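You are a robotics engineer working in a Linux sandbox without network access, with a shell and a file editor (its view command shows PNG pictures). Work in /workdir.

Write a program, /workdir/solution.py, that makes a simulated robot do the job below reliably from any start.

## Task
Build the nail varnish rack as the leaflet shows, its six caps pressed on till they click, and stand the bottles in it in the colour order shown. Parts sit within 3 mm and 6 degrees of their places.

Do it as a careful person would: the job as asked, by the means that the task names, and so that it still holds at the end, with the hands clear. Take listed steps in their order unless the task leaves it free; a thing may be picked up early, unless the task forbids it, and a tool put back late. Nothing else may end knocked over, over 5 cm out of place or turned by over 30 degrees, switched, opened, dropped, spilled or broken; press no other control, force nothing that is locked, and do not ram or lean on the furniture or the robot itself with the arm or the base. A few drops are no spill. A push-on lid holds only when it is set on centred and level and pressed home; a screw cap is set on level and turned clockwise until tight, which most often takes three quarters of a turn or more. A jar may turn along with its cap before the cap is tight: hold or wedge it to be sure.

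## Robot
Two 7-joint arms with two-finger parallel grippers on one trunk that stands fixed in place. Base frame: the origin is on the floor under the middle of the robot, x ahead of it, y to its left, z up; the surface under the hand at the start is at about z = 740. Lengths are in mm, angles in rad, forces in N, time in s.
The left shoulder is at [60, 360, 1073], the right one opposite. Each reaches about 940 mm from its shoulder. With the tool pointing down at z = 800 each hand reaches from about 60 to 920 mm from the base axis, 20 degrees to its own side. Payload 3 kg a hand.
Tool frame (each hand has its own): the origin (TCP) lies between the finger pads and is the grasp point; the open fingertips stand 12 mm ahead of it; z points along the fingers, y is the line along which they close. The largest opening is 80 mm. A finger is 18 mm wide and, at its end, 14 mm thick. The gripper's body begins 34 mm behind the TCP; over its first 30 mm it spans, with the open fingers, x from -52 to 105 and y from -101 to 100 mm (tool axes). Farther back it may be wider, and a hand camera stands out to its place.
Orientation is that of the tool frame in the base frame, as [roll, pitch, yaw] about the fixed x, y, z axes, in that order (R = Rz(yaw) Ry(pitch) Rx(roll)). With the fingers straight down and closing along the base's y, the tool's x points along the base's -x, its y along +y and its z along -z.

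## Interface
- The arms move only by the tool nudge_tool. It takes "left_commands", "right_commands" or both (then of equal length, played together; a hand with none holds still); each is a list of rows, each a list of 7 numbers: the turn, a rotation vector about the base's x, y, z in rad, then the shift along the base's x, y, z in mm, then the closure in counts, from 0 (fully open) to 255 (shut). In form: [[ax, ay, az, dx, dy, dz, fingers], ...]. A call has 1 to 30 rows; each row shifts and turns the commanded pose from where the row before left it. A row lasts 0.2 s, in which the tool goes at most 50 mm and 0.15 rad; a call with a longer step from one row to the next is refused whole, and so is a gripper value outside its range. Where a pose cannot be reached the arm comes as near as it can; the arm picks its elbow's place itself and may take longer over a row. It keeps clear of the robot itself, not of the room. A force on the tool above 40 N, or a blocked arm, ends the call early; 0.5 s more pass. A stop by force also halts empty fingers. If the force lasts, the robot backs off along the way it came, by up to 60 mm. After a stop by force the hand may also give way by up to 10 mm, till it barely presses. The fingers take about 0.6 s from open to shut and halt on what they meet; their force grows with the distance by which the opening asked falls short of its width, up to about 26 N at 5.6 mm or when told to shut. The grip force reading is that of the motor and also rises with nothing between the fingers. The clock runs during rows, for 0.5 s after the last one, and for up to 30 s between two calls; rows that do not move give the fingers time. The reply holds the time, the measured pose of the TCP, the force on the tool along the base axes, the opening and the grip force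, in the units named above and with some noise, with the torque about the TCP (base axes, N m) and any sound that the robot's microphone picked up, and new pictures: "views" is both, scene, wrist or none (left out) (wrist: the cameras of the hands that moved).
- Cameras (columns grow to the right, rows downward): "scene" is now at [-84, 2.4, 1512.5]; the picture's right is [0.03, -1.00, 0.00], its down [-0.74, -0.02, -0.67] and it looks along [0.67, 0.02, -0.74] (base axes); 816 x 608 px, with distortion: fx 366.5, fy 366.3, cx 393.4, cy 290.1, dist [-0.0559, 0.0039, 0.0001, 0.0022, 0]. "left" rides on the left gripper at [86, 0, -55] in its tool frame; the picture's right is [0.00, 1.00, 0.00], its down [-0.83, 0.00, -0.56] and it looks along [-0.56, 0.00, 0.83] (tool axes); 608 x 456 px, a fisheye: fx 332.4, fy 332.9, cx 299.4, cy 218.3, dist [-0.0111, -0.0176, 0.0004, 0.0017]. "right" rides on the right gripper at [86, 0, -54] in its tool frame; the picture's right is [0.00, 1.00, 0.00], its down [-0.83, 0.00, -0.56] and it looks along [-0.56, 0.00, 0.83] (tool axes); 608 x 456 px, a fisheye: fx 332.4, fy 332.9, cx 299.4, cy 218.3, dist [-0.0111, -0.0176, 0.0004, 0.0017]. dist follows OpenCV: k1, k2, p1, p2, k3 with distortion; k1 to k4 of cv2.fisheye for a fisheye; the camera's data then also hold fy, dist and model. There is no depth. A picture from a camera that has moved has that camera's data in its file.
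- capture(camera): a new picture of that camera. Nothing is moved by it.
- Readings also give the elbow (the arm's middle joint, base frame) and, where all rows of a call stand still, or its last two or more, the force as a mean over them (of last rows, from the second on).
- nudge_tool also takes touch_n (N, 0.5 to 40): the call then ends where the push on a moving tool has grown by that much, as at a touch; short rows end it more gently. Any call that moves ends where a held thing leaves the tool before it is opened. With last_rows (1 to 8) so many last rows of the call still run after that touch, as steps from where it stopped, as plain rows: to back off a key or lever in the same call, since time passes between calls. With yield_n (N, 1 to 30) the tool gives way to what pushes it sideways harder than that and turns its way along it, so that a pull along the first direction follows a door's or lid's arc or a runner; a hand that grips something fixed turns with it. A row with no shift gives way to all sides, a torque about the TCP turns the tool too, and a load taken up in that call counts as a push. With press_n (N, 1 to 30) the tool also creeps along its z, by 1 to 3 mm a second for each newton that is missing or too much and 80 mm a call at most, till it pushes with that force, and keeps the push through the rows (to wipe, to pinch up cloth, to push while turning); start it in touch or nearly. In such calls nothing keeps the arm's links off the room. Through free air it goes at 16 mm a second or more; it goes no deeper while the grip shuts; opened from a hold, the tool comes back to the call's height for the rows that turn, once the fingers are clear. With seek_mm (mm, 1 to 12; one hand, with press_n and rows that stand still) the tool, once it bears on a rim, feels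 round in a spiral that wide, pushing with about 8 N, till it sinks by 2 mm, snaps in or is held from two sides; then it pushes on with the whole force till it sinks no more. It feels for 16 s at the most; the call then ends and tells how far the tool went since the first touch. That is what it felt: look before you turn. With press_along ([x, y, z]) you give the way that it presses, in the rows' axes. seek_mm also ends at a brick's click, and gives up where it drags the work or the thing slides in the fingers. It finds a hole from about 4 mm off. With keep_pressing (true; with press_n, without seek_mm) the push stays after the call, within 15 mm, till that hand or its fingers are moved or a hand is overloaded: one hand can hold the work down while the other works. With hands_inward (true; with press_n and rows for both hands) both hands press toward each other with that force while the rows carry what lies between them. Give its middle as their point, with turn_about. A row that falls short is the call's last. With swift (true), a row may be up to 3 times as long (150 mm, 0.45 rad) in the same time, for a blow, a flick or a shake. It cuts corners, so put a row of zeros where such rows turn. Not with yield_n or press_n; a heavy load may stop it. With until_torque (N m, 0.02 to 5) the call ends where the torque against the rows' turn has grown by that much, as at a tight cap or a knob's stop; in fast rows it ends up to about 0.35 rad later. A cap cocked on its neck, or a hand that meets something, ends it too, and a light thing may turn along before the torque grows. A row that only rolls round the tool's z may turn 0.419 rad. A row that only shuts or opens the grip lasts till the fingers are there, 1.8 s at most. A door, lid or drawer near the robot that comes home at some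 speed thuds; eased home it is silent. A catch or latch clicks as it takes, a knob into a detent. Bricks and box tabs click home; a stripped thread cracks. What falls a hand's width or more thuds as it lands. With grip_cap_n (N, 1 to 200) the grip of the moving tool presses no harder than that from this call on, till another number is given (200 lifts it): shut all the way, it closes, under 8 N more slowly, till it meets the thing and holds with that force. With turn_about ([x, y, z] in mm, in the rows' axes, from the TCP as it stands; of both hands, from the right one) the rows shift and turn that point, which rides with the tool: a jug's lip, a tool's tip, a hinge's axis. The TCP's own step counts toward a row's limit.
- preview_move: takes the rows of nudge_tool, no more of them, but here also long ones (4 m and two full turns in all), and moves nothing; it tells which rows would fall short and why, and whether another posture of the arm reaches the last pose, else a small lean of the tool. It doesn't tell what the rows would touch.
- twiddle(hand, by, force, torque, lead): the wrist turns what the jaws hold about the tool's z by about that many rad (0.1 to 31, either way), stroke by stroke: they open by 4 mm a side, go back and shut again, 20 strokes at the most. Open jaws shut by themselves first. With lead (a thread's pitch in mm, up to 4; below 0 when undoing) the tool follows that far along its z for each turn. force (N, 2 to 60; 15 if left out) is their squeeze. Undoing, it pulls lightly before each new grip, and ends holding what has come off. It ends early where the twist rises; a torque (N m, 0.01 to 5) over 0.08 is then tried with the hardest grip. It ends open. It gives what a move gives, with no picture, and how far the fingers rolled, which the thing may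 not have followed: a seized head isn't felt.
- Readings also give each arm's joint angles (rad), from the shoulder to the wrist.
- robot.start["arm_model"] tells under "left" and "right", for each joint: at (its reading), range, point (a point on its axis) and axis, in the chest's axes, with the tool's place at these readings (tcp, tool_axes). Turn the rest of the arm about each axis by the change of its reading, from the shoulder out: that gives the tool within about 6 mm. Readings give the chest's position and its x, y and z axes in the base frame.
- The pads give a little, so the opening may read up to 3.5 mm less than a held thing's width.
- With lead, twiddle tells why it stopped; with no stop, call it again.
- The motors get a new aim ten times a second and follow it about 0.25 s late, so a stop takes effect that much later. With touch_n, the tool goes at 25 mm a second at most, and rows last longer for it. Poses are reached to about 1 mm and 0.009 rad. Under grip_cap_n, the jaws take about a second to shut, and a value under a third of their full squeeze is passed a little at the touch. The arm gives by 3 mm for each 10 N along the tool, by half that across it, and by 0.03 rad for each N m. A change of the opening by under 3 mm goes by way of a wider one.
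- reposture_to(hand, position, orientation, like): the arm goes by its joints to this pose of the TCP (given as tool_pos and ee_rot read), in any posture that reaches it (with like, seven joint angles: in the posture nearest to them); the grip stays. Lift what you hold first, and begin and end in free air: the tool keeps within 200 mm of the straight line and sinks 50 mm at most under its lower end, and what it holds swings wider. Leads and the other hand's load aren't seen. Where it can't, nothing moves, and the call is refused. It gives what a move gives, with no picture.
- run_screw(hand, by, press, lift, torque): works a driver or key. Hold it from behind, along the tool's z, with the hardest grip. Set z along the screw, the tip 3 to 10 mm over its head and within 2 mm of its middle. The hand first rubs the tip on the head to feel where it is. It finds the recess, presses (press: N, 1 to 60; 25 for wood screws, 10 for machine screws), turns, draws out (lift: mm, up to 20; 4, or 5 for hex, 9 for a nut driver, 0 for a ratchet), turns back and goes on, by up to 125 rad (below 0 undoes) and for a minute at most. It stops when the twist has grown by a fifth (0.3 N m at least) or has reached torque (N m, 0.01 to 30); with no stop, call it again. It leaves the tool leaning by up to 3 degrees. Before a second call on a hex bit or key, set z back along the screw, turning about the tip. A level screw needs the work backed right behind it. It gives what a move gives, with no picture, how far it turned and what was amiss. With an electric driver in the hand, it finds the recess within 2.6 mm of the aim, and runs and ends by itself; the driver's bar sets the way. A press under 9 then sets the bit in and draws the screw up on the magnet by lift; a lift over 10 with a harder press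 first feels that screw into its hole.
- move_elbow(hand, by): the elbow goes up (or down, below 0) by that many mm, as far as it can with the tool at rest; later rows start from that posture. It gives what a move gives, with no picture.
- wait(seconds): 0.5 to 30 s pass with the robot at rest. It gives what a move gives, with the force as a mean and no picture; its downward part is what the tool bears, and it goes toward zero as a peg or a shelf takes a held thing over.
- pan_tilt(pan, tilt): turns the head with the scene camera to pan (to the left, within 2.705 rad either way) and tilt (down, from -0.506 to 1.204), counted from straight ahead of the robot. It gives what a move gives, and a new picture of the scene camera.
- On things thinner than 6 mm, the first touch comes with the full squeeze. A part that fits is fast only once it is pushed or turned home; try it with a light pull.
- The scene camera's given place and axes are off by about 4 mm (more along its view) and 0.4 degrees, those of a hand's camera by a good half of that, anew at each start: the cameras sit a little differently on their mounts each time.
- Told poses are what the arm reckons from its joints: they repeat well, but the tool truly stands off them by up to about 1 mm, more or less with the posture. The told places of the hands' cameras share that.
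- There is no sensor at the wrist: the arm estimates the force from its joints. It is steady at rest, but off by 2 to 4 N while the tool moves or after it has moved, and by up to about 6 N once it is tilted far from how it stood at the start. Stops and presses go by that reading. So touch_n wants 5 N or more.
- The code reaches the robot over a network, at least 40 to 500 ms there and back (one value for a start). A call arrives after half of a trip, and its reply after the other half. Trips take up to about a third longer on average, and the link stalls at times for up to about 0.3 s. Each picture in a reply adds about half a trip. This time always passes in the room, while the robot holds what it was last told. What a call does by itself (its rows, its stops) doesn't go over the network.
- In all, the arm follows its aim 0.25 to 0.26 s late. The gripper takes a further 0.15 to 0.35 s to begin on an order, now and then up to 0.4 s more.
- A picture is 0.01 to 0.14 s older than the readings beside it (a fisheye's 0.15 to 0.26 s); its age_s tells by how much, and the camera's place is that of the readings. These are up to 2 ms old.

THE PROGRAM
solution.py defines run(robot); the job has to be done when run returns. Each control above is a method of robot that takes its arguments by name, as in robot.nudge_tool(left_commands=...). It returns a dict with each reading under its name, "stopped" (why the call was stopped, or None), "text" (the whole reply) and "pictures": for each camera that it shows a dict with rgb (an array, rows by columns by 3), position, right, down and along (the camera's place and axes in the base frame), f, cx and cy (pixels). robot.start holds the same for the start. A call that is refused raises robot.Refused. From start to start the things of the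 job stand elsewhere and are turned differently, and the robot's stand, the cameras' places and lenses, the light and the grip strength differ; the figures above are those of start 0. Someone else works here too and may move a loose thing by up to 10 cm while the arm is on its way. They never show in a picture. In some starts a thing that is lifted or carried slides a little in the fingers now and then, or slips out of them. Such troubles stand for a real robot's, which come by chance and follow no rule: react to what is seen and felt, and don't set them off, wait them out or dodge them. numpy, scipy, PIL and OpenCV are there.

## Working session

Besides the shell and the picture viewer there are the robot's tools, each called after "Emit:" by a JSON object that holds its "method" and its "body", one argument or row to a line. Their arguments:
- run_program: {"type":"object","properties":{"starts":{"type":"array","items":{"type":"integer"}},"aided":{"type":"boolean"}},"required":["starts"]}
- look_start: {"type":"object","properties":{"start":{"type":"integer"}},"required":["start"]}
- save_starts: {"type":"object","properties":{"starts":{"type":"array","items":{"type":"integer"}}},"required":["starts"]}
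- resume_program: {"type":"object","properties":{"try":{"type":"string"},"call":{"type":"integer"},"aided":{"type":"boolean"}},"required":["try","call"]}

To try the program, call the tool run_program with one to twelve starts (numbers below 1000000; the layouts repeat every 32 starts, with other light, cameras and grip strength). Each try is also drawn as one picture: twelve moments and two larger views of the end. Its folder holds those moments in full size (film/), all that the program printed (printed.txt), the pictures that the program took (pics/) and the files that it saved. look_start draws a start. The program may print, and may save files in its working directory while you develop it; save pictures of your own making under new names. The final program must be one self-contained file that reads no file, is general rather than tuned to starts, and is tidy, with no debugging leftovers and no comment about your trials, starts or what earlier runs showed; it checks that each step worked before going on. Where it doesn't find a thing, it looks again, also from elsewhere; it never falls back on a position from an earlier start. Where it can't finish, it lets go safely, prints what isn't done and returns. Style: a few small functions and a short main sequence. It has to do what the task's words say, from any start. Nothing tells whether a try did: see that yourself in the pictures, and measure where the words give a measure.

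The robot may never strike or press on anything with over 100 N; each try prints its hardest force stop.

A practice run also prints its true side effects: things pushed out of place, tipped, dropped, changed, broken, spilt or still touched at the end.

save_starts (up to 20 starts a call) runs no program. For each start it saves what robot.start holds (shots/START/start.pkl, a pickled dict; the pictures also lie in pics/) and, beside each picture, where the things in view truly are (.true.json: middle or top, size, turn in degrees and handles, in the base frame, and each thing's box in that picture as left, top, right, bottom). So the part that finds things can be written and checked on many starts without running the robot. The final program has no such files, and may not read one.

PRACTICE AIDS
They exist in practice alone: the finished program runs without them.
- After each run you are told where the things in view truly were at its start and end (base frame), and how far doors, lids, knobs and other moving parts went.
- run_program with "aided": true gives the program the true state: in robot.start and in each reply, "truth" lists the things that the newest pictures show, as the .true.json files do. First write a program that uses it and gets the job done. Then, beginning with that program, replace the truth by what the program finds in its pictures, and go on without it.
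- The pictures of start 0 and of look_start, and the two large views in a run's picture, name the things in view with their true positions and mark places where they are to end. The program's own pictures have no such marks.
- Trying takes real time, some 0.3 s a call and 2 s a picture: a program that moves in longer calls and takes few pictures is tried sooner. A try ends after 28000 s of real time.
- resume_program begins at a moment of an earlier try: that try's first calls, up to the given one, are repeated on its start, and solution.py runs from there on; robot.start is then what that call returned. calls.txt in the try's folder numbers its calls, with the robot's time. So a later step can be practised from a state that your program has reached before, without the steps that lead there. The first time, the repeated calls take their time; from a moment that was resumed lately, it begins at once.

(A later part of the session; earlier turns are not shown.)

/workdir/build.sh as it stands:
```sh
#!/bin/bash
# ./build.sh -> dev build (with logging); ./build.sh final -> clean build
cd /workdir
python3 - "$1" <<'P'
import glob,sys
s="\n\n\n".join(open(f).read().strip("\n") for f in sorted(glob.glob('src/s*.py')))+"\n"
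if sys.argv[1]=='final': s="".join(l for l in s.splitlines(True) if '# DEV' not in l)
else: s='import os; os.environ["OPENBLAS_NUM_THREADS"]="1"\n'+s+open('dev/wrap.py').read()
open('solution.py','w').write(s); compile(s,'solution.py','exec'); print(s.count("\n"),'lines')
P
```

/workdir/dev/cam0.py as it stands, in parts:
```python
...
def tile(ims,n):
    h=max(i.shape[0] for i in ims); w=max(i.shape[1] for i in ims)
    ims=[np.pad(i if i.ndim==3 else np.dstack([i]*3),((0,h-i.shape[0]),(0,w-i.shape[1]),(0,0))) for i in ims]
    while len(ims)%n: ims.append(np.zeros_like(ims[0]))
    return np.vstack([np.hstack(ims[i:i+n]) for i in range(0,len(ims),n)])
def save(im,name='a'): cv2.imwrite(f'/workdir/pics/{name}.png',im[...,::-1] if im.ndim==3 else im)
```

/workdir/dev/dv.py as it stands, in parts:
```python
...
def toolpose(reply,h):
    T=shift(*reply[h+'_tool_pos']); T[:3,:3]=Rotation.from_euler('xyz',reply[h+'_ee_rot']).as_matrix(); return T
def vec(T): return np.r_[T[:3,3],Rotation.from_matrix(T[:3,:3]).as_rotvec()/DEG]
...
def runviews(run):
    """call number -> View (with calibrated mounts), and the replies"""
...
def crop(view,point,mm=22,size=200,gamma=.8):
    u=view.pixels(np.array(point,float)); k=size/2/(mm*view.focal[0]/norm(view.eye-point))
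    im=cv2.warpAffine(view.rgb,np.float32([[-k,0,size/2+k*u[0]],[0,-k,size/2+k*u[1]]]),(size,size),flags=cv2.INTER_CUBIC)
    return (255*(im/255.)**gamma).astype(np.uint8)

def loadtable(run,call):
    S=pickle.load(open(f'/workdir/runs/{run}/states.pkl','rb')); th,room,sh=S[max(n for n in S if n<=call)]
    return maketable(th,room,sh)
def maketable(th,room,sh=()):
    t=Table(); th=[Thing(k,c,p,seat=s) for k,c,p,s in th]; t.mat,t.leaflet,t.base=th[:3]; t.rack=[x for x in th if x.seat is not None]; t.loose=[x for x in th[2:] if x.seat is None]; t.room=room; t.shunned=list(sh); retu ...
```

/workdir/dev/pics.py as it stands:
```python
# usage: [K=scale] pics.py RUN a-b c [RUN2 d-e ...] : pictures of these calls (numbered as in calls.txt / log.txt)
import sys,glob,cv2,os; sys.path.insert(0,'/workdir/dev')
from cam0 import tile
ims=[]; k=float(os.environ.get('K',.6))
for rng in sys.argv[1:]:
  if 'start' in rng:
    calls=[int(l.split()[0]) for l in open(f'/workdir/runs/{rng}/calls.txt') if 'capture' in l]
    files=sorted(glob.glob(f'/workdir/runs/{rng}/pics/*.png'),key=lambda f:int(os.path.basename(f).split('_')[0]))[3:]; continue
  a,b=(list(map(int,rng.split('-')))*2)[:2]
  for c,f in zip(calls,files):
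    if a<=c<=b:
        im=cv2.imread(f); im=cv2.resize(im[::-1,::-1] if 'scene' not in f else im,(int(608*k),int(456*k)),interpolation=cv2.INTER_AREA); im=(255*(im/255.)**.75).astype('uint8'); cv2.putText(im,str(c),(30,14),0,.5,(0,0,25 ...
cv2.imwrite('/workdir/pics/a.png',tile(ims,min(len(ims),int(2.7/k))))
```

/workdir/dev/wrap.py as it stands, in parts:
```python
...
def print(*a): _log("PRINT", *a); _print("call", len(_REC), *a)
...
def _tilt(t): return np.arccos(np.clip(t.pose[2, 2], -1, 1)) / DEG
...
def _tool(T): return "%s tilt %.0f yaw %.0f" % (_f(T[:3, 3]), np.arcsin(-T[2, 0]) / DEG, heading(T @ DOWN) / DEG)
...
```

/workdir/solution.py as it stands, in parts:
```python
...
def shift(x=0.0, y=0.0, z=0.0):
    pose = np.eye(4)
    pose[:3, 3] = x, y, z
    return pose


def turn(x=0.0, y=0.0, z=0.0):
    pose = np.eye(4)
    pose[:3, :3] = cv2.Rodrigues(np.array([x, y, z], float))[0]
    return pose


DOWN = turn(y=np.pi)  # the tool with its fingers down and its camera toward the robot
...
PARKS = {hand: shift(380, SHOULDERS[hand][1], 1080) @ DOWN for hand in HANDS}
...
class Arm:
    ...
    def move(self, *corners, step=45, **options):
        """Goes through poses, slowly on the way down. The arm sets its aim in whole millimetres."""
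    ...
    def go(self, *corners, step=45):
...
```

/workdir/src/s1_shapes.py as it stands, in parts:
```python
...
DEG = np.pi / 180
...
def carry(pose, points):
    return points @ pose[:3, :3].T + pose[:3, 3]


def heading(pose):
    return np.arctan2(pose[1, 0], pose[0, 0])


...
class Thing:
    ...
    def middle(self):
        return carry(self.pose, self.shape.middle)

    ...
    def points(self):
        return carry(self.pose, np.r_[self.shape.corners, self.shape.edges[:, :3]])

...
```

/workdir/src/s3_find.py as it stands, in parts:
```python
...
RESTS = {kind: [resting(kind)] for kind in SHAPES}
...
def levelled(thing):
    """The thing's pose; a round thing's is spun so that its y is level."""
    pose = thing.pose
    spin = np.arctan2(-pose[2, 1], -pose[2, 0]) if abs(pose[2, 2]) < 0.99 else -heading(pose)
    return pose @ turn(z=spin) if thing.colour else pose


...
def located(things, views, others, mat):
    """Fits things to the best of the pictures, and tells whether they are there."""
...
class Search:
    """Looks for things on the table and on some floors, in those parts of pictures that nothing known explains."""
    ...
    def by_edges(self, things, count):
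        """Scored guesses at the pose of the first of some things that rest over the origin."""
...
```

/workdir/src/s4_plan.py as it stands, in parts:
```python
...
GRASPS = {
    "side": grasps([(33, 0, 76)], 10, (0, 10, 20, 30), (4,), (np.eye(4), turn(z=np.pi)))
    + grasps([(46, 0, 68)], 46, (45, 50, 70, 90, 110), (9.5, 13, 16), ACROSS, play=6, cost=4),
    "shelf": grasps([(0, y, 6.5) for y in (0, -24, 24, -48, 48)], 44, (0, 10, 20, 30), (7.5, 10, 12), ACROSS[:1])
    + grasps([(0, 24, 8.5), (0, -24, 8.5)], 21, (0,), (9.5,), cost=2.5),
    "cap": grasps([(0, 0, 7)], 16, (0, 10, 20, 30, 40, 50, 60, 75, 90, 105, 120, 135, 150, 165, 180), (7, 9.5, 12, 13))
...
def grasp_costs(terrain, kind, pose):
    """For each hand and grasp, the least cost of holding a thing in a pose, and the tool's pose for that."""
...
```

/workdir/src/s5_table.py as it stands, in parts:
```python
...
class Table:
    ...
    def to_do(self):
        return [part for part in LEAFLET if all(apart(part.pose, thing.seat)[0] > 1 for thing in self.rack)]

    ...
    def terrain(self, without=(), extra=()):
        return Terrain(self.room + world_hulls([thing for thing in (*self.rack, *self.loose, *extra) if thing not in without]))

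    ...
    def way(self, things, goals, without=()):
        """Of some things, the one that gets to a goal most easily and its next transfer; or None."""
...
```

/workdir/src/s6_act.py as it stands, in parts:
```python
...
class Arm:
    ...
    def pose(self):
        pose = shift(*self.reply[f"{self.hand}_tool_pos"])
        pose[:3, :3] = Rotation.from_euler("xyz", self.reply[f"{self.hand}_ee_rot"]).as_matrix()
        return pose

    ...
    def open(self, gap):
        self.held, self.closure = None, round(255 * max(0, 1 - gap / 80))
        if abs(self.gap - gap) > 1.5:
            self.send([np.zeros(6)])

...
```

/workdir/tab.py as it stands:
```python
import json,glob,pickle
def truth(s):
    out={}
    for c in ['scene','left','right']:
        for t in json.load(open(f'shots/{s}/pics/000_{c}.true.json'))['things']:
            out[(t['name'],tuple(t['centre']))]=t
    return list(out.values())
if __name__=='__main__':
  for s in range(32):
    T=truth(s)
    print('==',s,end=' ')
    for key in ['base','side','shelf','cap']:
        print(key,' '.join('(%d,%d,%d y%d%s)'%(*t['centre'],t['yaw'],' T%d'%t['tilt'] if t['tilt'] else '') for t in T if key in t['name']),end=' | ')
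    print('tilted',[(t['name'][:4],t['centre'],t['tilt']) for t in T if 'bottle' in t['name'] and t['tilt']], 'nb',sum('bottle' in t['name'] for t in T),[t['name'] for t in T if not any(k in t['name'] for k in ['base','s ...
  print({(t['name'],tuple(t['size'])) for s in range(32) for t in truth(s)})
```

View /workdir/runs/011_start88/film.png

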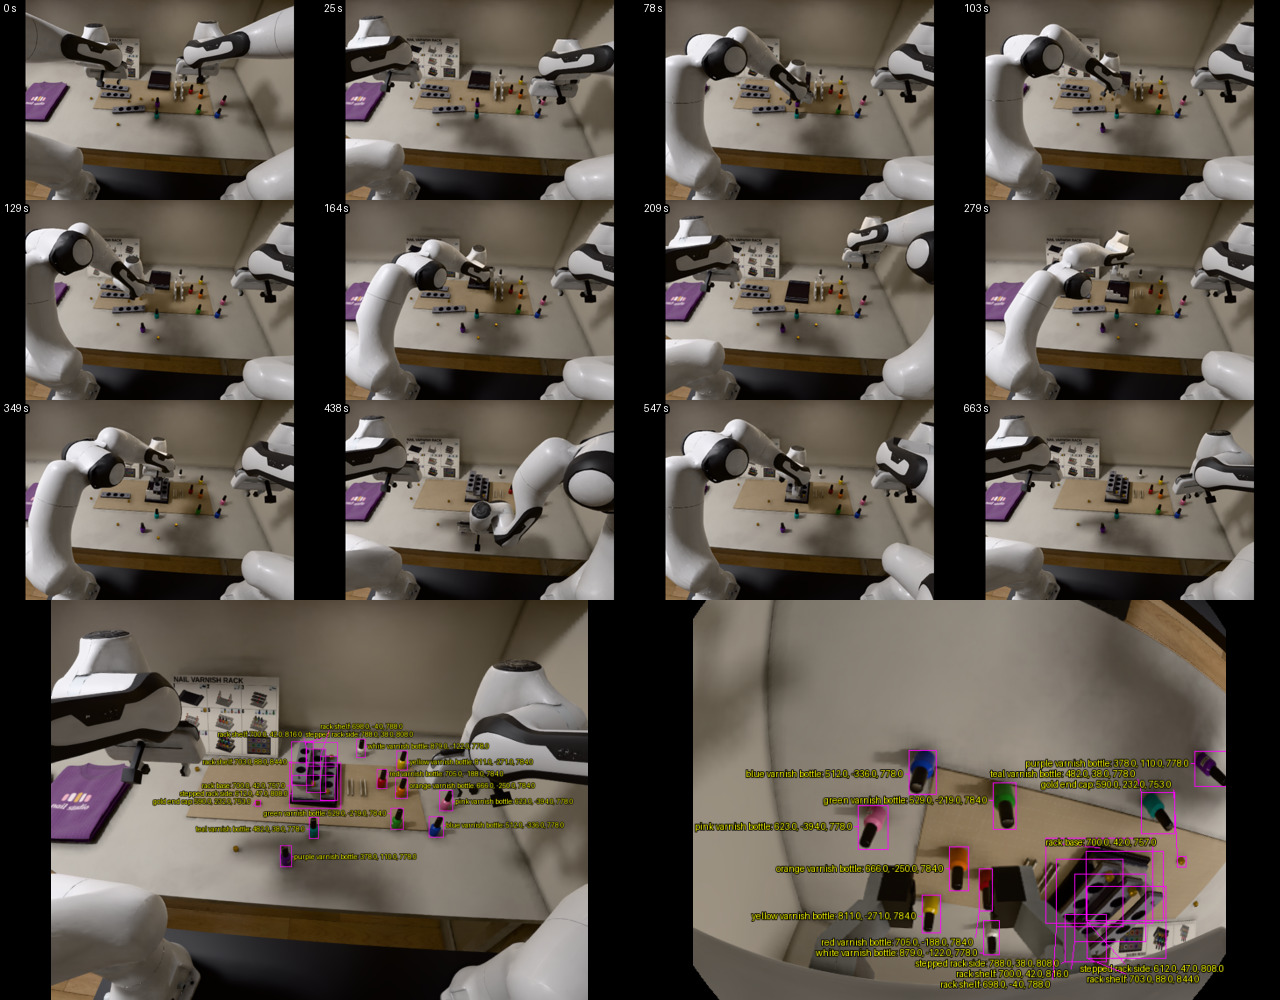

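```bash
cd /workdir && awk '$1>=268 && $1<=310' runs/011_start64/log.txt | cut -c1-220; python3 - <<'E'
import pickle,numpy as np
np.set_printoptions(precision=2,suppress=True,linewidth=190)
s,rec=pickle.load(open('runs/011_start64/rec.pkl','rb'))
for i,(n,k,r) in enumerate(rec):
    if 'left_commands' in k and (268<i<277 or (i>277 and 'touch_n' in k)):
        print(i+1,np.array(r['left_tool_pos']).round(),np.array(r['left_ee_rot']),np.array(r['left_joint angles']),np.array(r['left_contact_force']),np.array(r['left_wrist_torque']),r['left_finger_gap'],(r['stopped'] or '')[:18])
E
grep -B6 "met something" runs/011_start73/log.txt | cut -c1-200
```

```text
270   fit check_seat gold cap 11 share 0.64 [0.3 -0.2 0.0] [0.0 0.0 -0.2] at [734.3 162.9 850.2] T0 
270   fit check_seat gold cap 1 share 0.71 [-1.1 0.2 1.9] [0.6 0.5 -0.0] at [733.2 163.2 852.1] T1 
270 transfer gold cap left SEAT cost 6.8 w16 [796.1 162.8 761.9] tilt 4 yaw 180 -> [734.9 -13.0 867.3] tilt -0 yaw -30
273   fit examine gold cap 1 share 0.59 [0.3 0.5 0.0] [0.0 -0.0 -1.8] at [795.3 163.2 745.5] T4 
273   fit examine gold cap 1 share 0.68 [0.2 0.1 0.0] [0.5 -4.5 -0.0] at [796.1 163.4 745.5] T1 
273   fit examine gold cap 1 share 0.68 [0.0 0.0 0.0] [-0.0 -0.0 -0.0] at [796.1 163.4 745.5] T1 
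276     > touch
276 PRINT Trouble: the fingers met something on the way to the gold cap.
276 build 
297 update 8 views
297   update rack 11 missing []: base 689,75,757 0.48; red 815,-123,784 0.77; orange 805,-66,784 0.83; yellow 742,-300,784 0.78; green 433,-101,778 0.66; teal 453,-67,755 T90 0.64; blue 444,-198,777 0.83; purple 695,-222
297 transfer gold cap left SEAT cost 9.8 w16 [795.9 162.5 759.4] tilt -1 yaw 180 -> [734.9 -13.0 865.1] tilt 0 yaw -30
301   fit examine gold cap 1 share 0.62 [-0.1 0.6 0.2] [-0.0 -0.0 -0.2] at [795.9 163.3 745.6] T1 
301   fit examine gold cap 1 share 0.68 [0.1 0.0 0.1] [-0.3 -0.8 -0.0] at [796.1 163.3 745.7] T1 
301   fit examine gold cap 1 share 0.68 [0.0 0.0 0.0] [-0.0 -0.0 -0.0] at [796.1 163.3 745.7] T1 
304     > touch
304 PRINT Trouble: the fingers met something on the way to the gold cap.
304 build 
271 [796. 162. 817.] [ 3.14  0.07 -0.  ] [-0.12  1.19  0.69  1.03 -0.67  1.2  -2.64] [-1.7  0.  -0.1] [ 0.12 -0.11  0.01] 27.9 
272 [796. 163. 817.] [ 3.14  0.07 -0.  ] [-0.12  1.19  0.69  1.03 -0.67  1.2  -2.64] [-2.   0.   0.2] [ 0.1  -0.15  0.  ] 79.6 
274 [796. 163. 817.] [ 3.14  0.07 -0.  ] [-0.12  1.19  0.69  1.03 -0.67  1.2  -2.64] [-1.7  0.3 -0.7] [ 0.05 -0.12 -0.01] 28.2 
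275 [796. 164. 817.] [-3.13 -0.   -0.04] [-0.15  1.14  0.68  1.14 -0.71  1.09 -2.62] [-1.2  1.2 -1.8] [-0.16 -0.15 -0.12] 28.2 
276 [796. 164. 806.] [-3.13  0.   -0.04] [-0.14  1.16  0.67  1.13 -0.71  1.08 -2.62] [-0.7  1.6 -0.4] [-0.12  0.06 -0.06] 28.2 stopped in row 7 (
277 [796. 164. 806.] [-3.13 -0.   -0.03] [-0.14  1.16  0.67  1.13 -0.71  1.08 -2.62] [-1.4  1.7 -0.8] [-0.17 -0.06 -0.03] 40.1 
304 [796. 163. 807.] [-3.14 -0.02 -0.01] [ 0.18  1.01  0.12  1.2  -0.13  0.92 -2.82] [-0.1  0.3 -1.3] [-0.04  0.06  0.  ] 27.9 stopped in row 7 (
331 [798. 164. 798.] [ 3.14  0.17 -0.01] [ 0.21  1.24  0.1   0.76 -0.05  1.31 -2.89] [-0.2  0.6 -1.5] [ 0.01  0.09 -0.06] 28.6 stopped in row 10 
359 [795. 164. 806.] [-3.14 -0.01  0.  ] [ 0.23  1.01  0.04  1.19 -0.05  0.93 -2.85] [-0.4  0.5 -0.5] [-0.07 -0.03  0.01] 28.2 stopped in row 7 (
401 [796. 164. 797.] [-3.12  0.2  -0.01] [ 0.24  1.38  0.04  0.48 -0.01  1.48 -2.9 ] [-1.9  1.2  0.3] [-0.12 -0.02 -0.07] 27.9 stopped in row 12 
431 [795. 164. 806.] [3.13 0.22 0.04] [ 0.23  1.37  0.06  0.49  0.01  1.49 -2.86] [-2.4  1.7  0. ] [-0.05 -0.26  0.03] 28.2 
475 [795. 161. 812.] [-3.13  0.21 -0.01] [ 0.24  1.39  0.06  0.44 -0.01  1.52 -2.89] [-1.3  0.8 -1.1] [ 0.01 -0.01  0.01] 28.2 
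505 [798. 164. 819.] [-3.14  0.2  -0.03] [ 0.25  1.4   0.01  0.39  0.03  1.54 -2.93] [-1.1  0.6 -0.5] [-0.05  0.01  0.01] 27.9 
537 [799. 162. 822.] [-3.11  0.19 -0.01] [ 0.25  1.34  0.02  0.5  -0.    1.49 -2.89] [-2.2  0.6 -1.7] [ 0.07 -0.09  0.09] 27.9 
564 [796. 163. 806.] [ 3.14 -0.   -0.01] [ 0.29  1.02 -0.04  1.17  0.05  0.95 -2.91] [-1.7  1.1 -2. ] [-0.11 -0.16 -0.17] 27.9 stopped in row 6 (
259   fit examine gold cap 1 share 0.58 [0.0 -1.6 -0.0] [-0.0 0.0 -0.3] at [820.7 107.3 751.8] T116 
259 transfer gold cap left relay cost 16.2 w16 [826.1 107.3 760.7] tilt -4 yaw -179 -> [545.8 -147.8 766.5] tilt -15 yaw 135
261   fit examine gold cap 1 share 0.29 [4.7 1.2 -4.1] [-0.6 -4.0 -1.8] at [825.2 108.7 747.2] T112 
261   fit examine gold cap 1 share 0.48 [0.4 -1.9 0.1] [-2.1 6.6 -0.3] at [825.9 106.9 748.0] T119 
261   fit examine gold cap 1 share 0.47 [-0.1 0.0 0.0] [0.0 -0.0 1.2] at [825.9 106.8 748.0] T119 
264     > left hand out of reach, approached as far as the arm can: row 10 (row 10: the arm is stretched; short by 4.0 mm and 0.0 rad)
264 PRINT Trouble: the fingers met something on the way to the gold cap.
```

```bash
cd /workdir && K=1 python3 dev/pics.py 011_start64 270-276 298-304
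```

```text
(no output)
```

View /workdir/pics/a.png

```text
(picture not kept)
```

```bash
cd /workdir
cat > /tmp/a.py <<'E'
exec(open('dev/dv.py').read())
pts=[]
for run in sorted(glob.glob('runs/011*')):
    run=run[5:]
    S=pickle.load(open(f'runs/{run}/states.pkl','rb'))
    if not S: continue
    s,rec=pickle.load(open(f'runs/{run}/rec.pkl','rb'))
    for i,(n,k,r) in enumerate(rec):
        if n!='nudge_tool' or 'touch_n' not in k or i<min(S): continue
        h='left' if 'left_commands' in k else 'right'
        t=maketable(*S[max(n for n in S if n<=i)]); T=toolpose(r,h)
        for th in t.rack+t.loose:
            P=carry(inv(T),th.points); m=(P[:,0]<-20)&(P[:,0]>-70)&(abs(P[:,1])<110)&(P[:,2]<-34)
            if m.any():
                pts.append(P[m]); q=P[m][np.argmin(P[m][:,2])]
                print(run,i+1,th,q.round(),P[m].min(0).round(),P[m].max(0).round(),bool(r['stopped']))
E
python3 /tmp/a.py; ls runs/011_start64/film
```

```text
011_start64 167 shelf [ -70. -108.  -42.] [ -70. -108.  -42.] [-70.  16. -37.] True
011_start64 179 side [-61. -74. -42.] [-64. -79. -42.] [-58. -73. -41.] False
011_start64 179 shelf [-68. -48. -61.] [-68. -50. -61.] [-67. -48. -48.] False
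011_start64 179 gold cap [-62. -70. -47.] [-69. -84. -47.] [-53. -68. -45.] False
011_start64 212 side [ -69.  -35. -103.] [ -70.  -45. -103.] [-52. -13. -37.] False
011_start64 212 shelf [-69. -62. -66.] [-70. -65. -66.] [-68. -62. -53.] False
011_start64 212 shelf [-68. -60. -94.] [-69. -61. -94.] [-43.  -8. -80.] False
011_start64 276 side [-63.   4. -53.] [-64.  -0. -53.] [-59.   6. -52.] True
011_start64 276 shelf [-60. 107. -45.] [-69. -13. -45.] [-35. 107. -36.] True
011_start64 276 gold cap [-63.   8. -58.] [-69.  -5. -58.] [-53.  11. -44.] True
011_start64 304 side [-61.   2. -54.] [-63.  -3. -54.] [-57.   3. -53.] True
011_start64 304 shelf [-68. 102. -45.] [-69. -15. -45.] [-37. 109. -37.] True
011_start64 304 gold cap [-66.   1. -59.] [-68.  -8. -59.] [-52.   8. -45.] True
011_start64 331 side [-69.   0. -49.] [-69.   0. -49.] [-69.   3. -49.] True
011_start64 331 shelf [-49. -14. -45.] [-69. -14. -45.] [-47. 107. -37.] True
011_start64 331 gold cap [-67.   1. -56.] [-70.  -6. -56.] [-63.  10. -41.] True
011_start64 359 side [-61.   2. -53.] [-63.  -3. -53.] [-57.   3. -52.] True
011_start64 359 shelf [-69. 102. -45.] [-69. -15. -45.] [-38. 109. -36.] True
011_start64 359 gold cap [-66.   2. -58.] [-68.  -8. -58.] [-52.   8. -44.] True
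011_start64 401 shelf [-48. 109. -47.] [-70. -15. -47.] [-46. 109. -34.] True
011_start64 401 gold cap [-68.   1. -55.] [-70.  -7. -55.] [-63.   8. -40.] True
011_start64 431 side [-69.  -2. -40.] [-69.  -2. -40.] [-68.   1. -38.] False
011_start64 431 shelf [-46. -15. -36.] [-51. -15. -36.] [-46.  91. -34.] False
011_start64 431 gold cap [-66.  -1. -46.] [-70.  -9. -46.] [-63.   7. -42.] False
011_start64 475 gold cap [-64.  -2. -40.] [-70. -10. -40.] [-62.   6. -36.] False
011_start64 564 side [-62.  -0. -54.] [-64.  -2. -54.] [-58.   4. -52.] True
011_start64 564 shelf [-68. -14. -45.] [-70. -14. -45.] [-38. 110. -37.] True
011_start64 564 gold cap [-65.  -4. -59.] [-69.  -7. -59.] [-53.   9. -45.] True
011_start72 346 pink bottle [-58. -24. -55.] [-59. -32. -55.] [-45. -16. -45.] False
011_start73 115 shelf [ -70. -108.  -36.] [ -70. -108.  -36.] [ -54. -108.  -34.] False
011_start73 152 side [ -70.   14. -121.] [ -70.    5. -121.] [-55.  17. -35.] False
011_start73 152 shelf [ -69.   -3. -113.] [ -69.   -4. -113.] [-42. 109. -94.] False
011_start73 203 side [-66.  41. -89.] [-70.  31. -89.] [-50.  46. -36.] False
011_start73 203 shelf [-69. -52. -82.] [-70. -52. -82.] [-44.  58. -59.] False
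011_start73 221 side [-69. -50. -77.] [-69. -51. -77.] [-52. -40. -36.] False
011_start73 221 shelf [-68. -60. -91.] [-70. -60. -91.] [-52. 109. -74.] False
011_start73 293 base [-69. -78. -34.] [-69. -79. -34.] [-69. -78. -34.] False
011_start73 293 side [ -69.  -76. -131.] [ -70.  -82. -131.] [-52. -67. -49.] False
011_start73 293 shelf [ -69.  -93. -122.] [ -70.  -93. -122.] [ -46.    3. -102.] False
011_start73 293 gold cap [ -70.  -81. -136.] [ -70.  -86. -136.] [ -59.  -69. -119.] False
011_start73 427 orange bottle [-53. 110. -59.] [-68. 104. -59.] [-53. 110. -57.] False
011_start84 167 purple bottle [-63. -36. -51.] [-70. -43. -51.] [-62. -26. -49.] False
011_start84 351 purple bottle [-70. -39. -60.] [-70. -41. -60.] [-57. -24. -58.] False
011_start84 460 blue bottle [-65. -66. -65.] [-69. -68. -65.] [-52. -51. -63.] False
011_start84 478 red bottle [ -44.  -90. -188.] [ -69. -105. -188.] [ -34.  -76. -142.] False
011_start85 105 side [ -64.  -15. -140.] [ -69.  -24. -140.] [-51. -11. -67.] False
011_start87 146 shelf [-70.  11. -41.] [-70.  11. -41.] [-70. 109. -40.] True
011_start88 182 shelf [ -68. -109.  -42.] [ -69. -109.  -42.] [-68.  15. -37.] False
011_start88 193 purple bottle [-57.  87. -43.] [-69.  79. -43.] [-55.  96. -36.] False
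011_start88 253 teal bottle [ -61. -109.  -64.] [ -69. -109.  -64.] [ -60. -106.  -62.] True
00_0s.png
01_34s.png
02_117s.png
03_167s.png
04_237s.png
05_360s.png
06_555s.png
07_770s.png
08_954s.png
09_1120s.png
10_1390s.png
11_1578s.png
```

```bash
cd /workdir && awk '$1<=130' runs/011_start85/log.txt | grep -v "fit \|build\|8 views" | cut -c1-900 | head -14; echo; grep -m1 -B12 "PRINT" runs/011_start87/log.txt | cut -c1-700; grep "update rack" runs/011_start87/log.txt | sed -n '1p;2p' | cut -c1-900; echo; grep -v "fit \|8 views\|SEAT cost [34]\|lower\|touch\|snap\|build" runs/011_start84/log.txt | cut -c1-330
```

```text
20   update rack 1 missing []: base -18,1,13 T18 0.63; shelf 771,336,752 0.82; shelf 689,336,752 0.85; shelf 550,331,750 T3 0.72; side 739,-78,797 0.57; side 815,393,740 T91 0.55; red 706,-341,777 0.72; orange 496,-201,778 0.83; yellow 855,9,781 0.73; green 570,12,781 0.77; teal 601,-40,783 0.63; blue 857,-295,784 0.83; purple 839,-393,778 0.80; pink 443,12,778 0.73; white 938,-168,754 T90 0.61; gold 582,419,752 0.61; gold 564,104,737 T39 0.53; gold 836,259,752 0.64; gold 816,324,752 0.56; gold 740,480,747 0.64; gold 894,133,745 0.78
38   update rack 1 missing []: base 732,58,755 0.60; shelf 771,336,752 0.83; shelf 689,336,751 0.84; shelf 550,331,750 T3 0.70; side 740,-78,797 0.59; side 816,393,740 T91 0.54; red 706,-341,777 0.76; orange 497,-202,778 0.77; yellow 855,9,782 0.79; green 570,12,782 0.82; teal 602,-40,782 0.77; blue 858,-295,783 0.81; purple 839,-393,778 0.76; pink 444,11,777 0.70; white 939,-168,754 T90 0.63; gold 582,419,753 0.65; gold 565,105,739 T37 0.53; gold 837,259,752 0.62; gold 817,323,752 0.63; gold 740,480,746 0.68; gold 895,133,745 0.77
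38 transfer yellow bottle right aside cost 6.0 w18 [855.5 9.1 800.8] tilt 30 yaw 15 -> [647.0 -210.0 803.0] tilt 30 yaw 15
49     > touch
49   lower short 0.1 off [-0.4 -0.5] F [-0.1 0.4 1.6] gap 17.6
52 transfer gold cap left aside cost 7.4 w16 [888.0 133.3 756.1] tilt -30 yaw 180 -> [452.6 146.8 758.3] tilt -30 yaw -30
55 transfer side left SEAT cost 4.3 w10 [771.2 -78.2 824.4] tilt 20 yaw -0 -> [755.6 148.5 834.2] tilt 20 yaw 5
67     > touch
67   lower short 11.3 off [0.8 -0.1] F [-1.7 0.9 0.6] gap 9.7
73   lower short -0.3 off [-0.2 0.4] F [0.3 -0.6 1.5] gap 9.7
98   update rack 2 missing []: base 731,58,755 0.60; shelf 771,337,752 0.84; shelf 689,337,751 0.82; shelf 550,331,749 T3 0.76; side 816,393,741 T89 0.52; red 706,-341,777 0.76; orange 497,-202,778 0.74; yellow 646,-211,783 0.59; green 570,12,782 0.80; teal 602,-40,782 0.75; blue 857,-295,783 0.83; purple 839,-393,777 0.74; pink 444,11,776 0.73; white 939,-167,753 T90 0.62; gold 582,419,752 0.69; gold 565,105,739 T31 0.53; gold 837,259,751 0.62; gold 817,324,752 0.63; gold 740,480,746 0.64; gold 894,134,745 T13 0.68
98 transfer gold cap left aside cost 8.2 w16 [888.4 133.3 756.1] tilt -27 yaw -176 -> [455.1 147.8 757.0] tilt -40 yaw -15
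115   lower short 0.2 off [0.2 0.1] F [-1.0 -1.1 -0.1] gap 14.7

194   fit examine gold cap 1 share 0.72 [-0.0 0.0 0.0] [0.0 -0.0 -0.0] at [779.5 258.1 745.7] T1 ERR [-0.4 0.1 -0.3] T0
201   fit check_hold gold cap 1 share 0.67 [-0.0 -0.1 -0.9] [0.0 -0.2 0.0] at [735.0 12.4 875.8] T0 ERR [0.0 -0.6 -0.2] T1
201   fit aim base 10 share 0.59 [0.4 -0.0 -0.1] [-0.0 0.0 -0.1] at [688.9 -75.4 745.5] T0 ERR [0.9 -0.5 -0.5] T0 yaw +0.1
203     > touch
203   lower short 1.6 off [-0.3 0.6] F [1.1 0.0 1.7] gap 14.6
206     > heard: snap
209   fit check_seat gold cap 11 share 0.61 [-0.2 0.3 0.0] [0.0 0.0 0.0] at [734.9 12.8 850.5] T0 ERR [-0.1 -0.2 -0.5] T0
209   fit check_seat gold cap 1 share 0.72 [-1.2 0.5 1.8] [0.1 0.7 0.0] at [733.6 13.3 852.3] T1 ERR [-1.2 0.3 1.3] T0
209 transfer gold cap left relay cost 14.4 w16 [832.6 232.8 760.0] tilt -45 yaw -178 -> [478.6 28.4 759.8] tilt -10 yaw -45
214   fit examine gold cap 1 share 0.54 [0.7 -0.0 -0.2] [0.0 0.0 2.7] at [846.2 229.1 745.2] T36 
214   fit examine gold cap 1 share 0.60 [1.3 -0.1 -0.1] [-158.9 -10.3 -74.1] at [841.6 230.9 757.4] T163 
214   fit examine gold cap 1 share 0.60 [-0.0 -0.0 -0.0] [0.0 0.0 0.1] at [841.6 230.9 757.4] T163 
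214 PRINT Trouble: there is no way to fit the gold cap.
20   update rack 1 missing []: base 688,-75,757 0.71; shelf 619,186,751 0.85; shelf 720,185,751 0.85; shelf 463,176,749 T2 0.78; side 688,-273,797 0.60; side 688,-227,797 0.66; red 888,-177,754 T90 0.72; orange 635,-463,782 0.72; yellow 664,-532,777 0.70; green 445,-115,754 T90 0.73; teal 798,-352,783 0.84; blue 466,-285,777 0.83; purple 403,-81,778 0.76; pink 892,-241,754 T90 0.74; white 547,-248,783 0.74; gold 547,75,752 0.60; gold 779,258,752 0.66; gold 777,222,752 0.59; gold 738,350,746 0.73; gold 839,-33,747 0.81; gold 842,230,751 T36 0.69
238   update rack 11 missing []: base 689,-75,756 0.60; red 888,-177,754 T90 0.70; orange 635,-463,783 0.74; yellow 665,-533,777 0.76; green 445,-114,754 T90 0.77; teal 798,-352,783 0.81; blue 466,-285,777 0.84; purple 403,-81,777 0.76; pink 892,-241,753 T90 0.74; white 547,-248,783 0.76; gold 840,229,749 T163 0.65

20   update rack 1 missing []: base 690,-74,756 0.60; shelf 721,186,752 0.72; shelf 639,186,752 0.70; shelf 476,33,749 T3 0.65; side 615,543,794 T23 0.50; side 688,-228,797 0.60; red 472,-266,778 0.62; orange 921,-345,777 0.69; yellow 571,-274,783 0.64; green 871,-375,754 T90 0.68; teal 704,-450,783 0.81; blue 791,-314,783 0.75;
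20 transfer white bottle right aside cost 12.9 w17 [938.5 -166.0 814.2] tilt 40 yaw 15 -> [394.2 -81.7 814.7] tilt 40 yaw 165
36 transfer gold cap right aside cost 4.0 w16 [795.7 -24.6 761.6] tilt 10 yaw 15 -> [347.6 8.4 756.4] tilt 10 yaw 75
70 transfer side left SEAT cost 10.2 w46 [660.8 540.1 818.0] tilt 22 yaw -91 -> [733.9 -155.6 829.9] tilt 45 yaw -90
74 PRINT Trouble: the side isn't where it was.
96   update rack 2 missing []: base 689,-74,755 0.56; shelf 721,186,752 0.80; shelf 639,186,752 0.84; shelf 476,33,749 T3 0.76; red 472,-266,777 0.63; orange 922,-345,777 0.66; yellow 571,-274,783 0.72; green 871,-375,754 T90 0.68; teal 704,-450,783 0.81; blue 791,-314,783 0.69; purple 492,-165,777 0.68; pink 771,-392,783 0.82; 
115   update rack 2 missing []: base 690,-74,756 0.55; shelf 721,186,752 0.81; shelf 639,186,752 0.76; shelf 476,33,749 T3 0.71; red 472,-266,777 0.65; orange 922,-344,777 0.73; yellow 571,-274,782 0.75; green 872,-374,754 T90 0.73; teal 704,-450,783 0.78; blue 791,-314,783 0.69; purple 492,-165,777 0.71; pink 771,-392,783 0.79;
134   update rack 2 missing []: base 689,-74,755 0.60; shelf 721,186,752 0.73; shelf 639,186,752 0.75; shelf 476,33,749 T3 0.70; red 472,-266,777 0.61; orange 923,-345,777 0.68; yellow 571,-274,782 0.77; green 872,-375,754 T90 0.72; teal 704,-450,783 0.81; blue 792,-314,783 0.72; purple 492,-165,776 0.63; pink 771,-392,783 0.81;
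152   update rack 2 missing []: base 689,-74,755 0.53; shelf 721,186,753 0.81; shelf 639,186,752 0.81; shelf 476,33,749 T3 0.67; red 472,-266,777 0.68; orange 923,-344,776 0.79; yellow 570,-274,782 0.77; green 872,-374,753 T90 0.74; teal 704,-450,783 0.84; blue 792,-314,783 0.68; purple 491,-165,776 0.74; pink 771,-392,783 0.78;
152 transfer gold cap left aside cost 8.4 w16 [592.5 250.8 767.7] tilt 0 yaw -15 -> [468.0 -90.0 762.5] tilt 0 yaw -45
170 transfer side left relay cost 20.8 w46 [588.2 287.1 759.9] tilt 8 yaw -1 -> [544.0 446.0 757.9] tilt 0 yaw -0
173 PRINT Trouble: the side isn't where it was.
192   update rack 2 missing []: base 690,-74,755 0.56; shelf 721,186,752 0.80; shelf 640,186,752 0.80; shelf 476,33,749 T3 0.68; red 472,-266,777 0.67; orange 922,-345,777 0.66; yellow 571,-274,781 0.81; green 871,-375,754 T90 0.70; teal 704,-450,783 0.78; blue 791,-314,783 0.69; purple 492,-165,776 0.72; pink 771,-392,783 0.81;
249 PRINT Trouble: the fingers missed the shelf.
271   update rack 5 missing []: base 689,-74,756 0.54; red 473,-266,777 0.64; orange 922,-345,777 0.75; yellow 571,-274,781 0.75; green 872,-375,754 T90 0.74; teal 704,-450,783 0.78; blue 791,-314,783 0.74; purple 492,-165,776 0.71; pink 771,-392,783 0.79; white 389,-76,775 0.57; gold 798,209,753 0.68; gold 468,-91,746 0.68; gol
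384 transfer gold cap left SEAT cost 5.7 w16 [755.7 325.1 757.7] tilt 20 yaw -74 -> [731.5 -160.0 868.0] tilt 20 yaw -45
423 transfer orange bottle right SEAT cost 5.5 w18 [922.3 -344.6 795.9] tilt 30 yaw 15 -> [642.0 -74.8 842.1] tilt 30 yaw 45
454 transfer green bottle right relay cost 15.1 w30 [850.9 -374.5 755.8] tilt 0 yaw 179 -> [437.2 60.0 756.8] tilt 0 yaw 180
469 transfer green bottle left SEAT cost 9.7 w18 [483.1 59.7 759.9] tilt -45 yaw 0 -> [683.7 -24.1 876.2] tilt 45 yaw -30
589   update rack 21 missing []: base 689,-74,756 0.55
590 PRINT The rack is built and filled.
```

```bash
cd /workdir && cat dev/first.py; cat > /tmp/a.py <<'E'
exec(open('dev/dv.py').read())
for run in ('011_start84','011_start85'):
    V,R=runviews(run); views=[v for n,v in V.items() if v.hand][:8]
    t=loadtable(run,60); area=t.mat.pose[:2,3]+np.array([(-420,-640),(350,630)])
    known=[t.mat,t.leaflet,t.base]+[x for x in t.loose if x.kind=='shelf']
    s=Search(views,known,[t.mat],*area)
    sc=sorted([g for r in RESTS['side'] for g in s.by_edges([Thing('side','',r)],20)],key=lambda g:-g[0])
    for score,p in sc[:14]:
        th=Thing('side','',p); m=th.middle; T0=_tilt(th); ok=located([th],views,known,t.mat)
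        print(run,'%.2f'%score,m.round(),'T%.0f y%.0f'%(T0,heading(p)/DEG),ok,'%.2f'%getattr(th,'share',0),th.middle.round(),'T%.0f'%_tilt(th),len(th.views),'low %.0f'%th.points[:,2].min())
E
python3 /tmp/a.py
```

```text
# first survey on saved pictures
exec(open('dev/dv.py').read())
for run in sys.argv[1:]:
    views=oldviews(run) if run<'009' else [v for n,v in runviews(run)[0].items() if v.hand][:8]
    n=int(run.split('start')[1]); T=truth(n%32); t=Table(); t0=time.time(); t.update(views)
    print(run,'%.0fs'%(time.time()-t0),'missing',list(t.missing().elements()),'leaflet',(t.leaflet.pose-t.mat.pose)[:2,3].round(),' '.join('%s %.2f%s'%(x.colour or x.kind,x.share,' '+compare(x,T) if '!!' in compare(x,T) else '') for x in t.known[1:]))
    pickle.dump(([(x.kind,x.colour,x.pose,x.seat) for x in t.known],t.room),open(f'tables/{n%32}.pkl','wb'))
011_start84 0.45 [461. 532. 792.] T0 y-10 False 0.37 [457. 538. 802.] T22 1 low 749
011_start84 0.45 [476. 532. 792.] T0 y-10 False 0.37 [470. 540. 800.] T23 1 low 742
011_start84 0.44 [542. 532. 792.] T0 y-170 False 0.44 [548. 545. 794.] T22 2 low 744
011_start84 0.44 [527. 529. 792.] T0 y-170 False 0.25 [526. 535. 792.] T9 1 low 739
011_start84 0.44 [620. 532. 792.] T0 y-5 True 0.50 [615. 543. 794.] T23 2 low 743
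011_start84 0.44 [566. 535. 792.] T0 y-175 False 0.44 [568. 554. 796.] T12 3 low 741
011_start84 0.44 [491. 532. 792.] T0 y-10 False 0.24 [497. 530. 792.] T3 1 low 736
011_start84 0.43 [512. 532. 792.] T0 y-175 False 0.42 [508. 543. 797.] T22 1 low 745
011_start84 0.43 [ 686. -227.  798.] T0 y0 True 0.60 [ 688. -228.  797.] T0 4 low 745
011_start84 0.43 [590. 532. 792.] T0 y-10 False 0.26 [587. 535. 791.] T6 2 low 734
011_start84 0.42 [605. 529. 792.] T0 y-10 False 0.42 [613. 542. 796.] T22 3 low 740
011_start84 0.42 [ 686. -272.  798.] T0 y0 True 0.62 [ 688. -274.  797.] T0 4 low 745
011_start84 0.42 [446. 529. 792.] T0 y-10 False 0.20 [445. 531. 792.] T0 1 low 740
011_start84 0.41 [554. 523. 792.] T0 y-175 False 0.28 [553. 528. 792.] T15 3 low 737
011_start85 0.49 [535. 682. 792.] T0 y-175 False 0.39 [535. 690. 803.] T21 1 low 746
011_start85 0.49 [520. 682. 792.] T0 y-175 False 0.28 [518. 684. 789.] T11 1 low 732
011_start85 0.49 [550. 682. 792.] T0 y-175 False 0.30 [545. 681. 791.] T12 2 low 733
011_start85 0.49 [505. 682. 792.] T0 y-170 False 0.27 [505. 686. 794.] T13 1 low 732
011_start85 0.48 [565. 679. 792.] T0 y-175 False 0.29 [563. 680. 792.] T13 2 low 732
011_start85 0.48 [583. 682. 792.] T0 y-175 False 0.28 [579. 679. 793.] T12 2 low 733
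011_start85 0.48 [646. 676. 792.] T0 y-5 False 0.33 [650. 681. 804.] T21 2 low 753
011_start85 0.47 [661. 679. 792.] T0 y-5 False 0.29 [656. 675. 806.] T5 2 low 749
011_start85 0.46 [598. 682. 792.] T0 y-175 False 0.39 [606. 681. 804.] T21 2 low 751
011_start85 0.45 [628. 682. 792.] T0 y-5 False 0.47 [631. 698. 793.] T21 3 low 741
011_start85 0.44 [571. 700. 792.] T0 y180 False 0.41 [579. 701. 790.] T20 1 low 734
011_start85 0.44 [676. 685. 792.] T0 y-5 False 0.40 [679. 696. 795.] T21 2 low 744
011_start85 0.44 [739. -77. 798.] T0 y0 True 0.57 [739. -78. 797.] T0 4 low 745
011_start85 0.44 [490. 679. 792.] T0 y-5 False 0.27 [486. 677. 797.] T11 1 low 741
```

```bash
cd /workdir && cat > /tmp/a.py <<'E'
exec(open('dev/dv.py').read())
ims=[]
V,R=runviews('011_start85'); p=np.array([565,104,747.])
for v in sorted([v for n,v in V.items() if v.hand and n<=20],key=lambda v:norm(v.eye-p))[:6]: ims.append(crop(v,p,30))
print([ (q['centre'],q['tilt']) for q in truth(21) if 'cap' in q['name']])
V,R=runviews('011_start87'); p=np.array([841,230,750.])
for v in sorted([v for n,v in V.items() if v.hand and n<=214],key=lambda v:norm(v.eye-p))[:6]: ims.append(crop(v,p,30))
save(tile(ims,6))
t=loadtable('011_start87',260); cap=[x for x in t.loose if x.kind=='cap'][0]
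print(vec(cap.pose),cap.pose[:3,2],vec(t.leaflet.pose))
c,tools=grasp_costs(t.terrain([cap]),'cap',levelled(cap))
for h,i in zip(*np.where(np.isfinite(c))): print(h,i,c[h,i],_tool(tools[h,i]),GRASPS['cap'][i][1])
print(t.way([cap],[t.base.pose@t.to_do()[0].pose]))
E
python3 /tmp/a.py
```

```text
[([739.0, 479.0, 747.0], 0)]
[838.33 229.9  756.18 171.47   2.08  23.66] [ 0.27 -0.12 -0.96] [852.04 277.06 744.97   0.24  29.38  -0.86]
0 70 4.23232498876969 [837.0 230.5 761.0] tilt 15 yaw 8 16
0 75 4.232324988769689 [837.0 230.5 761.0] tilt 15 yaw 8 16
0 79 2.9425369697052193 [834.1 230.0 759.8] tilt -30 yaw -169 16
0 99 4.452323226303231 [836.7 230.6 761.9] tilt 15 yaw 8 16
0 104 4.45232322630323 [836.7 230.6 761.9] tilt 15 yaw 8 16
0 108 3.1625287468517014 [833.6 230.1 760.6] tilt -30 yaw -169 16
0 111 5.033039606164575 [831.0 231.2 758.4] tilt -46 yaw 176 16
0 118 3.5323188897041815 [836.0 230.9 764.3] tilt 15 yaw 8 16
0 119 3.5323188897041824 [836.0 230.9 764.3] tilt 15 yaw 8 16
None
```

View /workdir/pics/a.png

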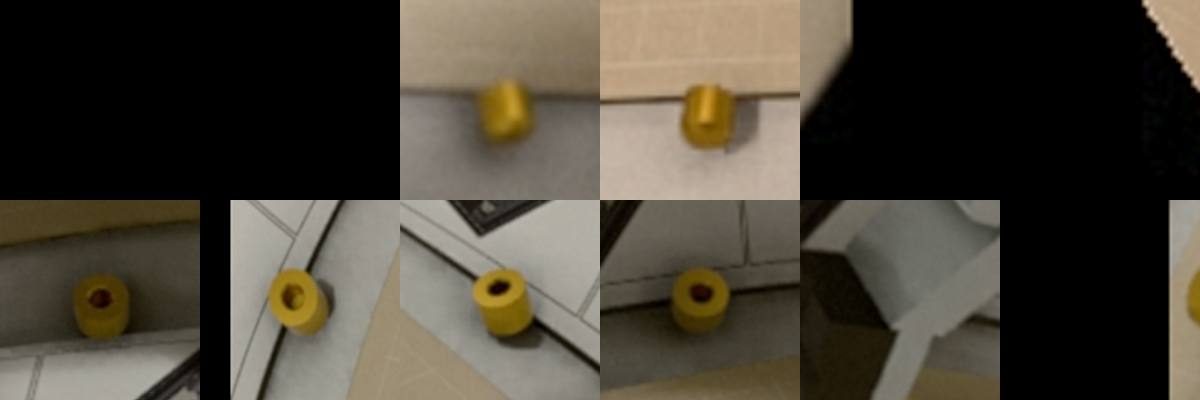

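```bash
cd /workdir && ./build.sh final && cat >> solution.py <<'E'


def run(robot):
    np.set_printoptions(precision=2, suppress=True, linewidth=200)
    arm = Arm(robot, "right")
    def show(tag):
        r = arm.reply
        print(tag, "%.1f" % r["time"], arm.pose[:3, 3].round(1), np.array(r["right_joint angles"]), np.array(r["right_elbow"]).round(), [l[:160] for l in r["text"].split("\n") if not l.startswith(("left_", "right_", "chest", "head", "time")) and l.strip()])
    Arm(robot, "left").go(PARKS["left"])
    for fix in (0, 1):
        for x, y, yaw in ((380, -360, 0), (429, -81, 0), (611, 0, 87), (334, 20, -60), (785, -14, 100), (420, -310, 0)):
            arm.move(shift(x, y, 980) @ turn(z=yaw * DEG) @ DOWN)
            show("move")
            if fix or x == 785:
                try:
                    arm.reply = robot.move_elbow(hand="right", by=200)
                    show("  up")
                except robot.Refused as e:
                    print("refused", e)
E
```

```text
1355 lines
```

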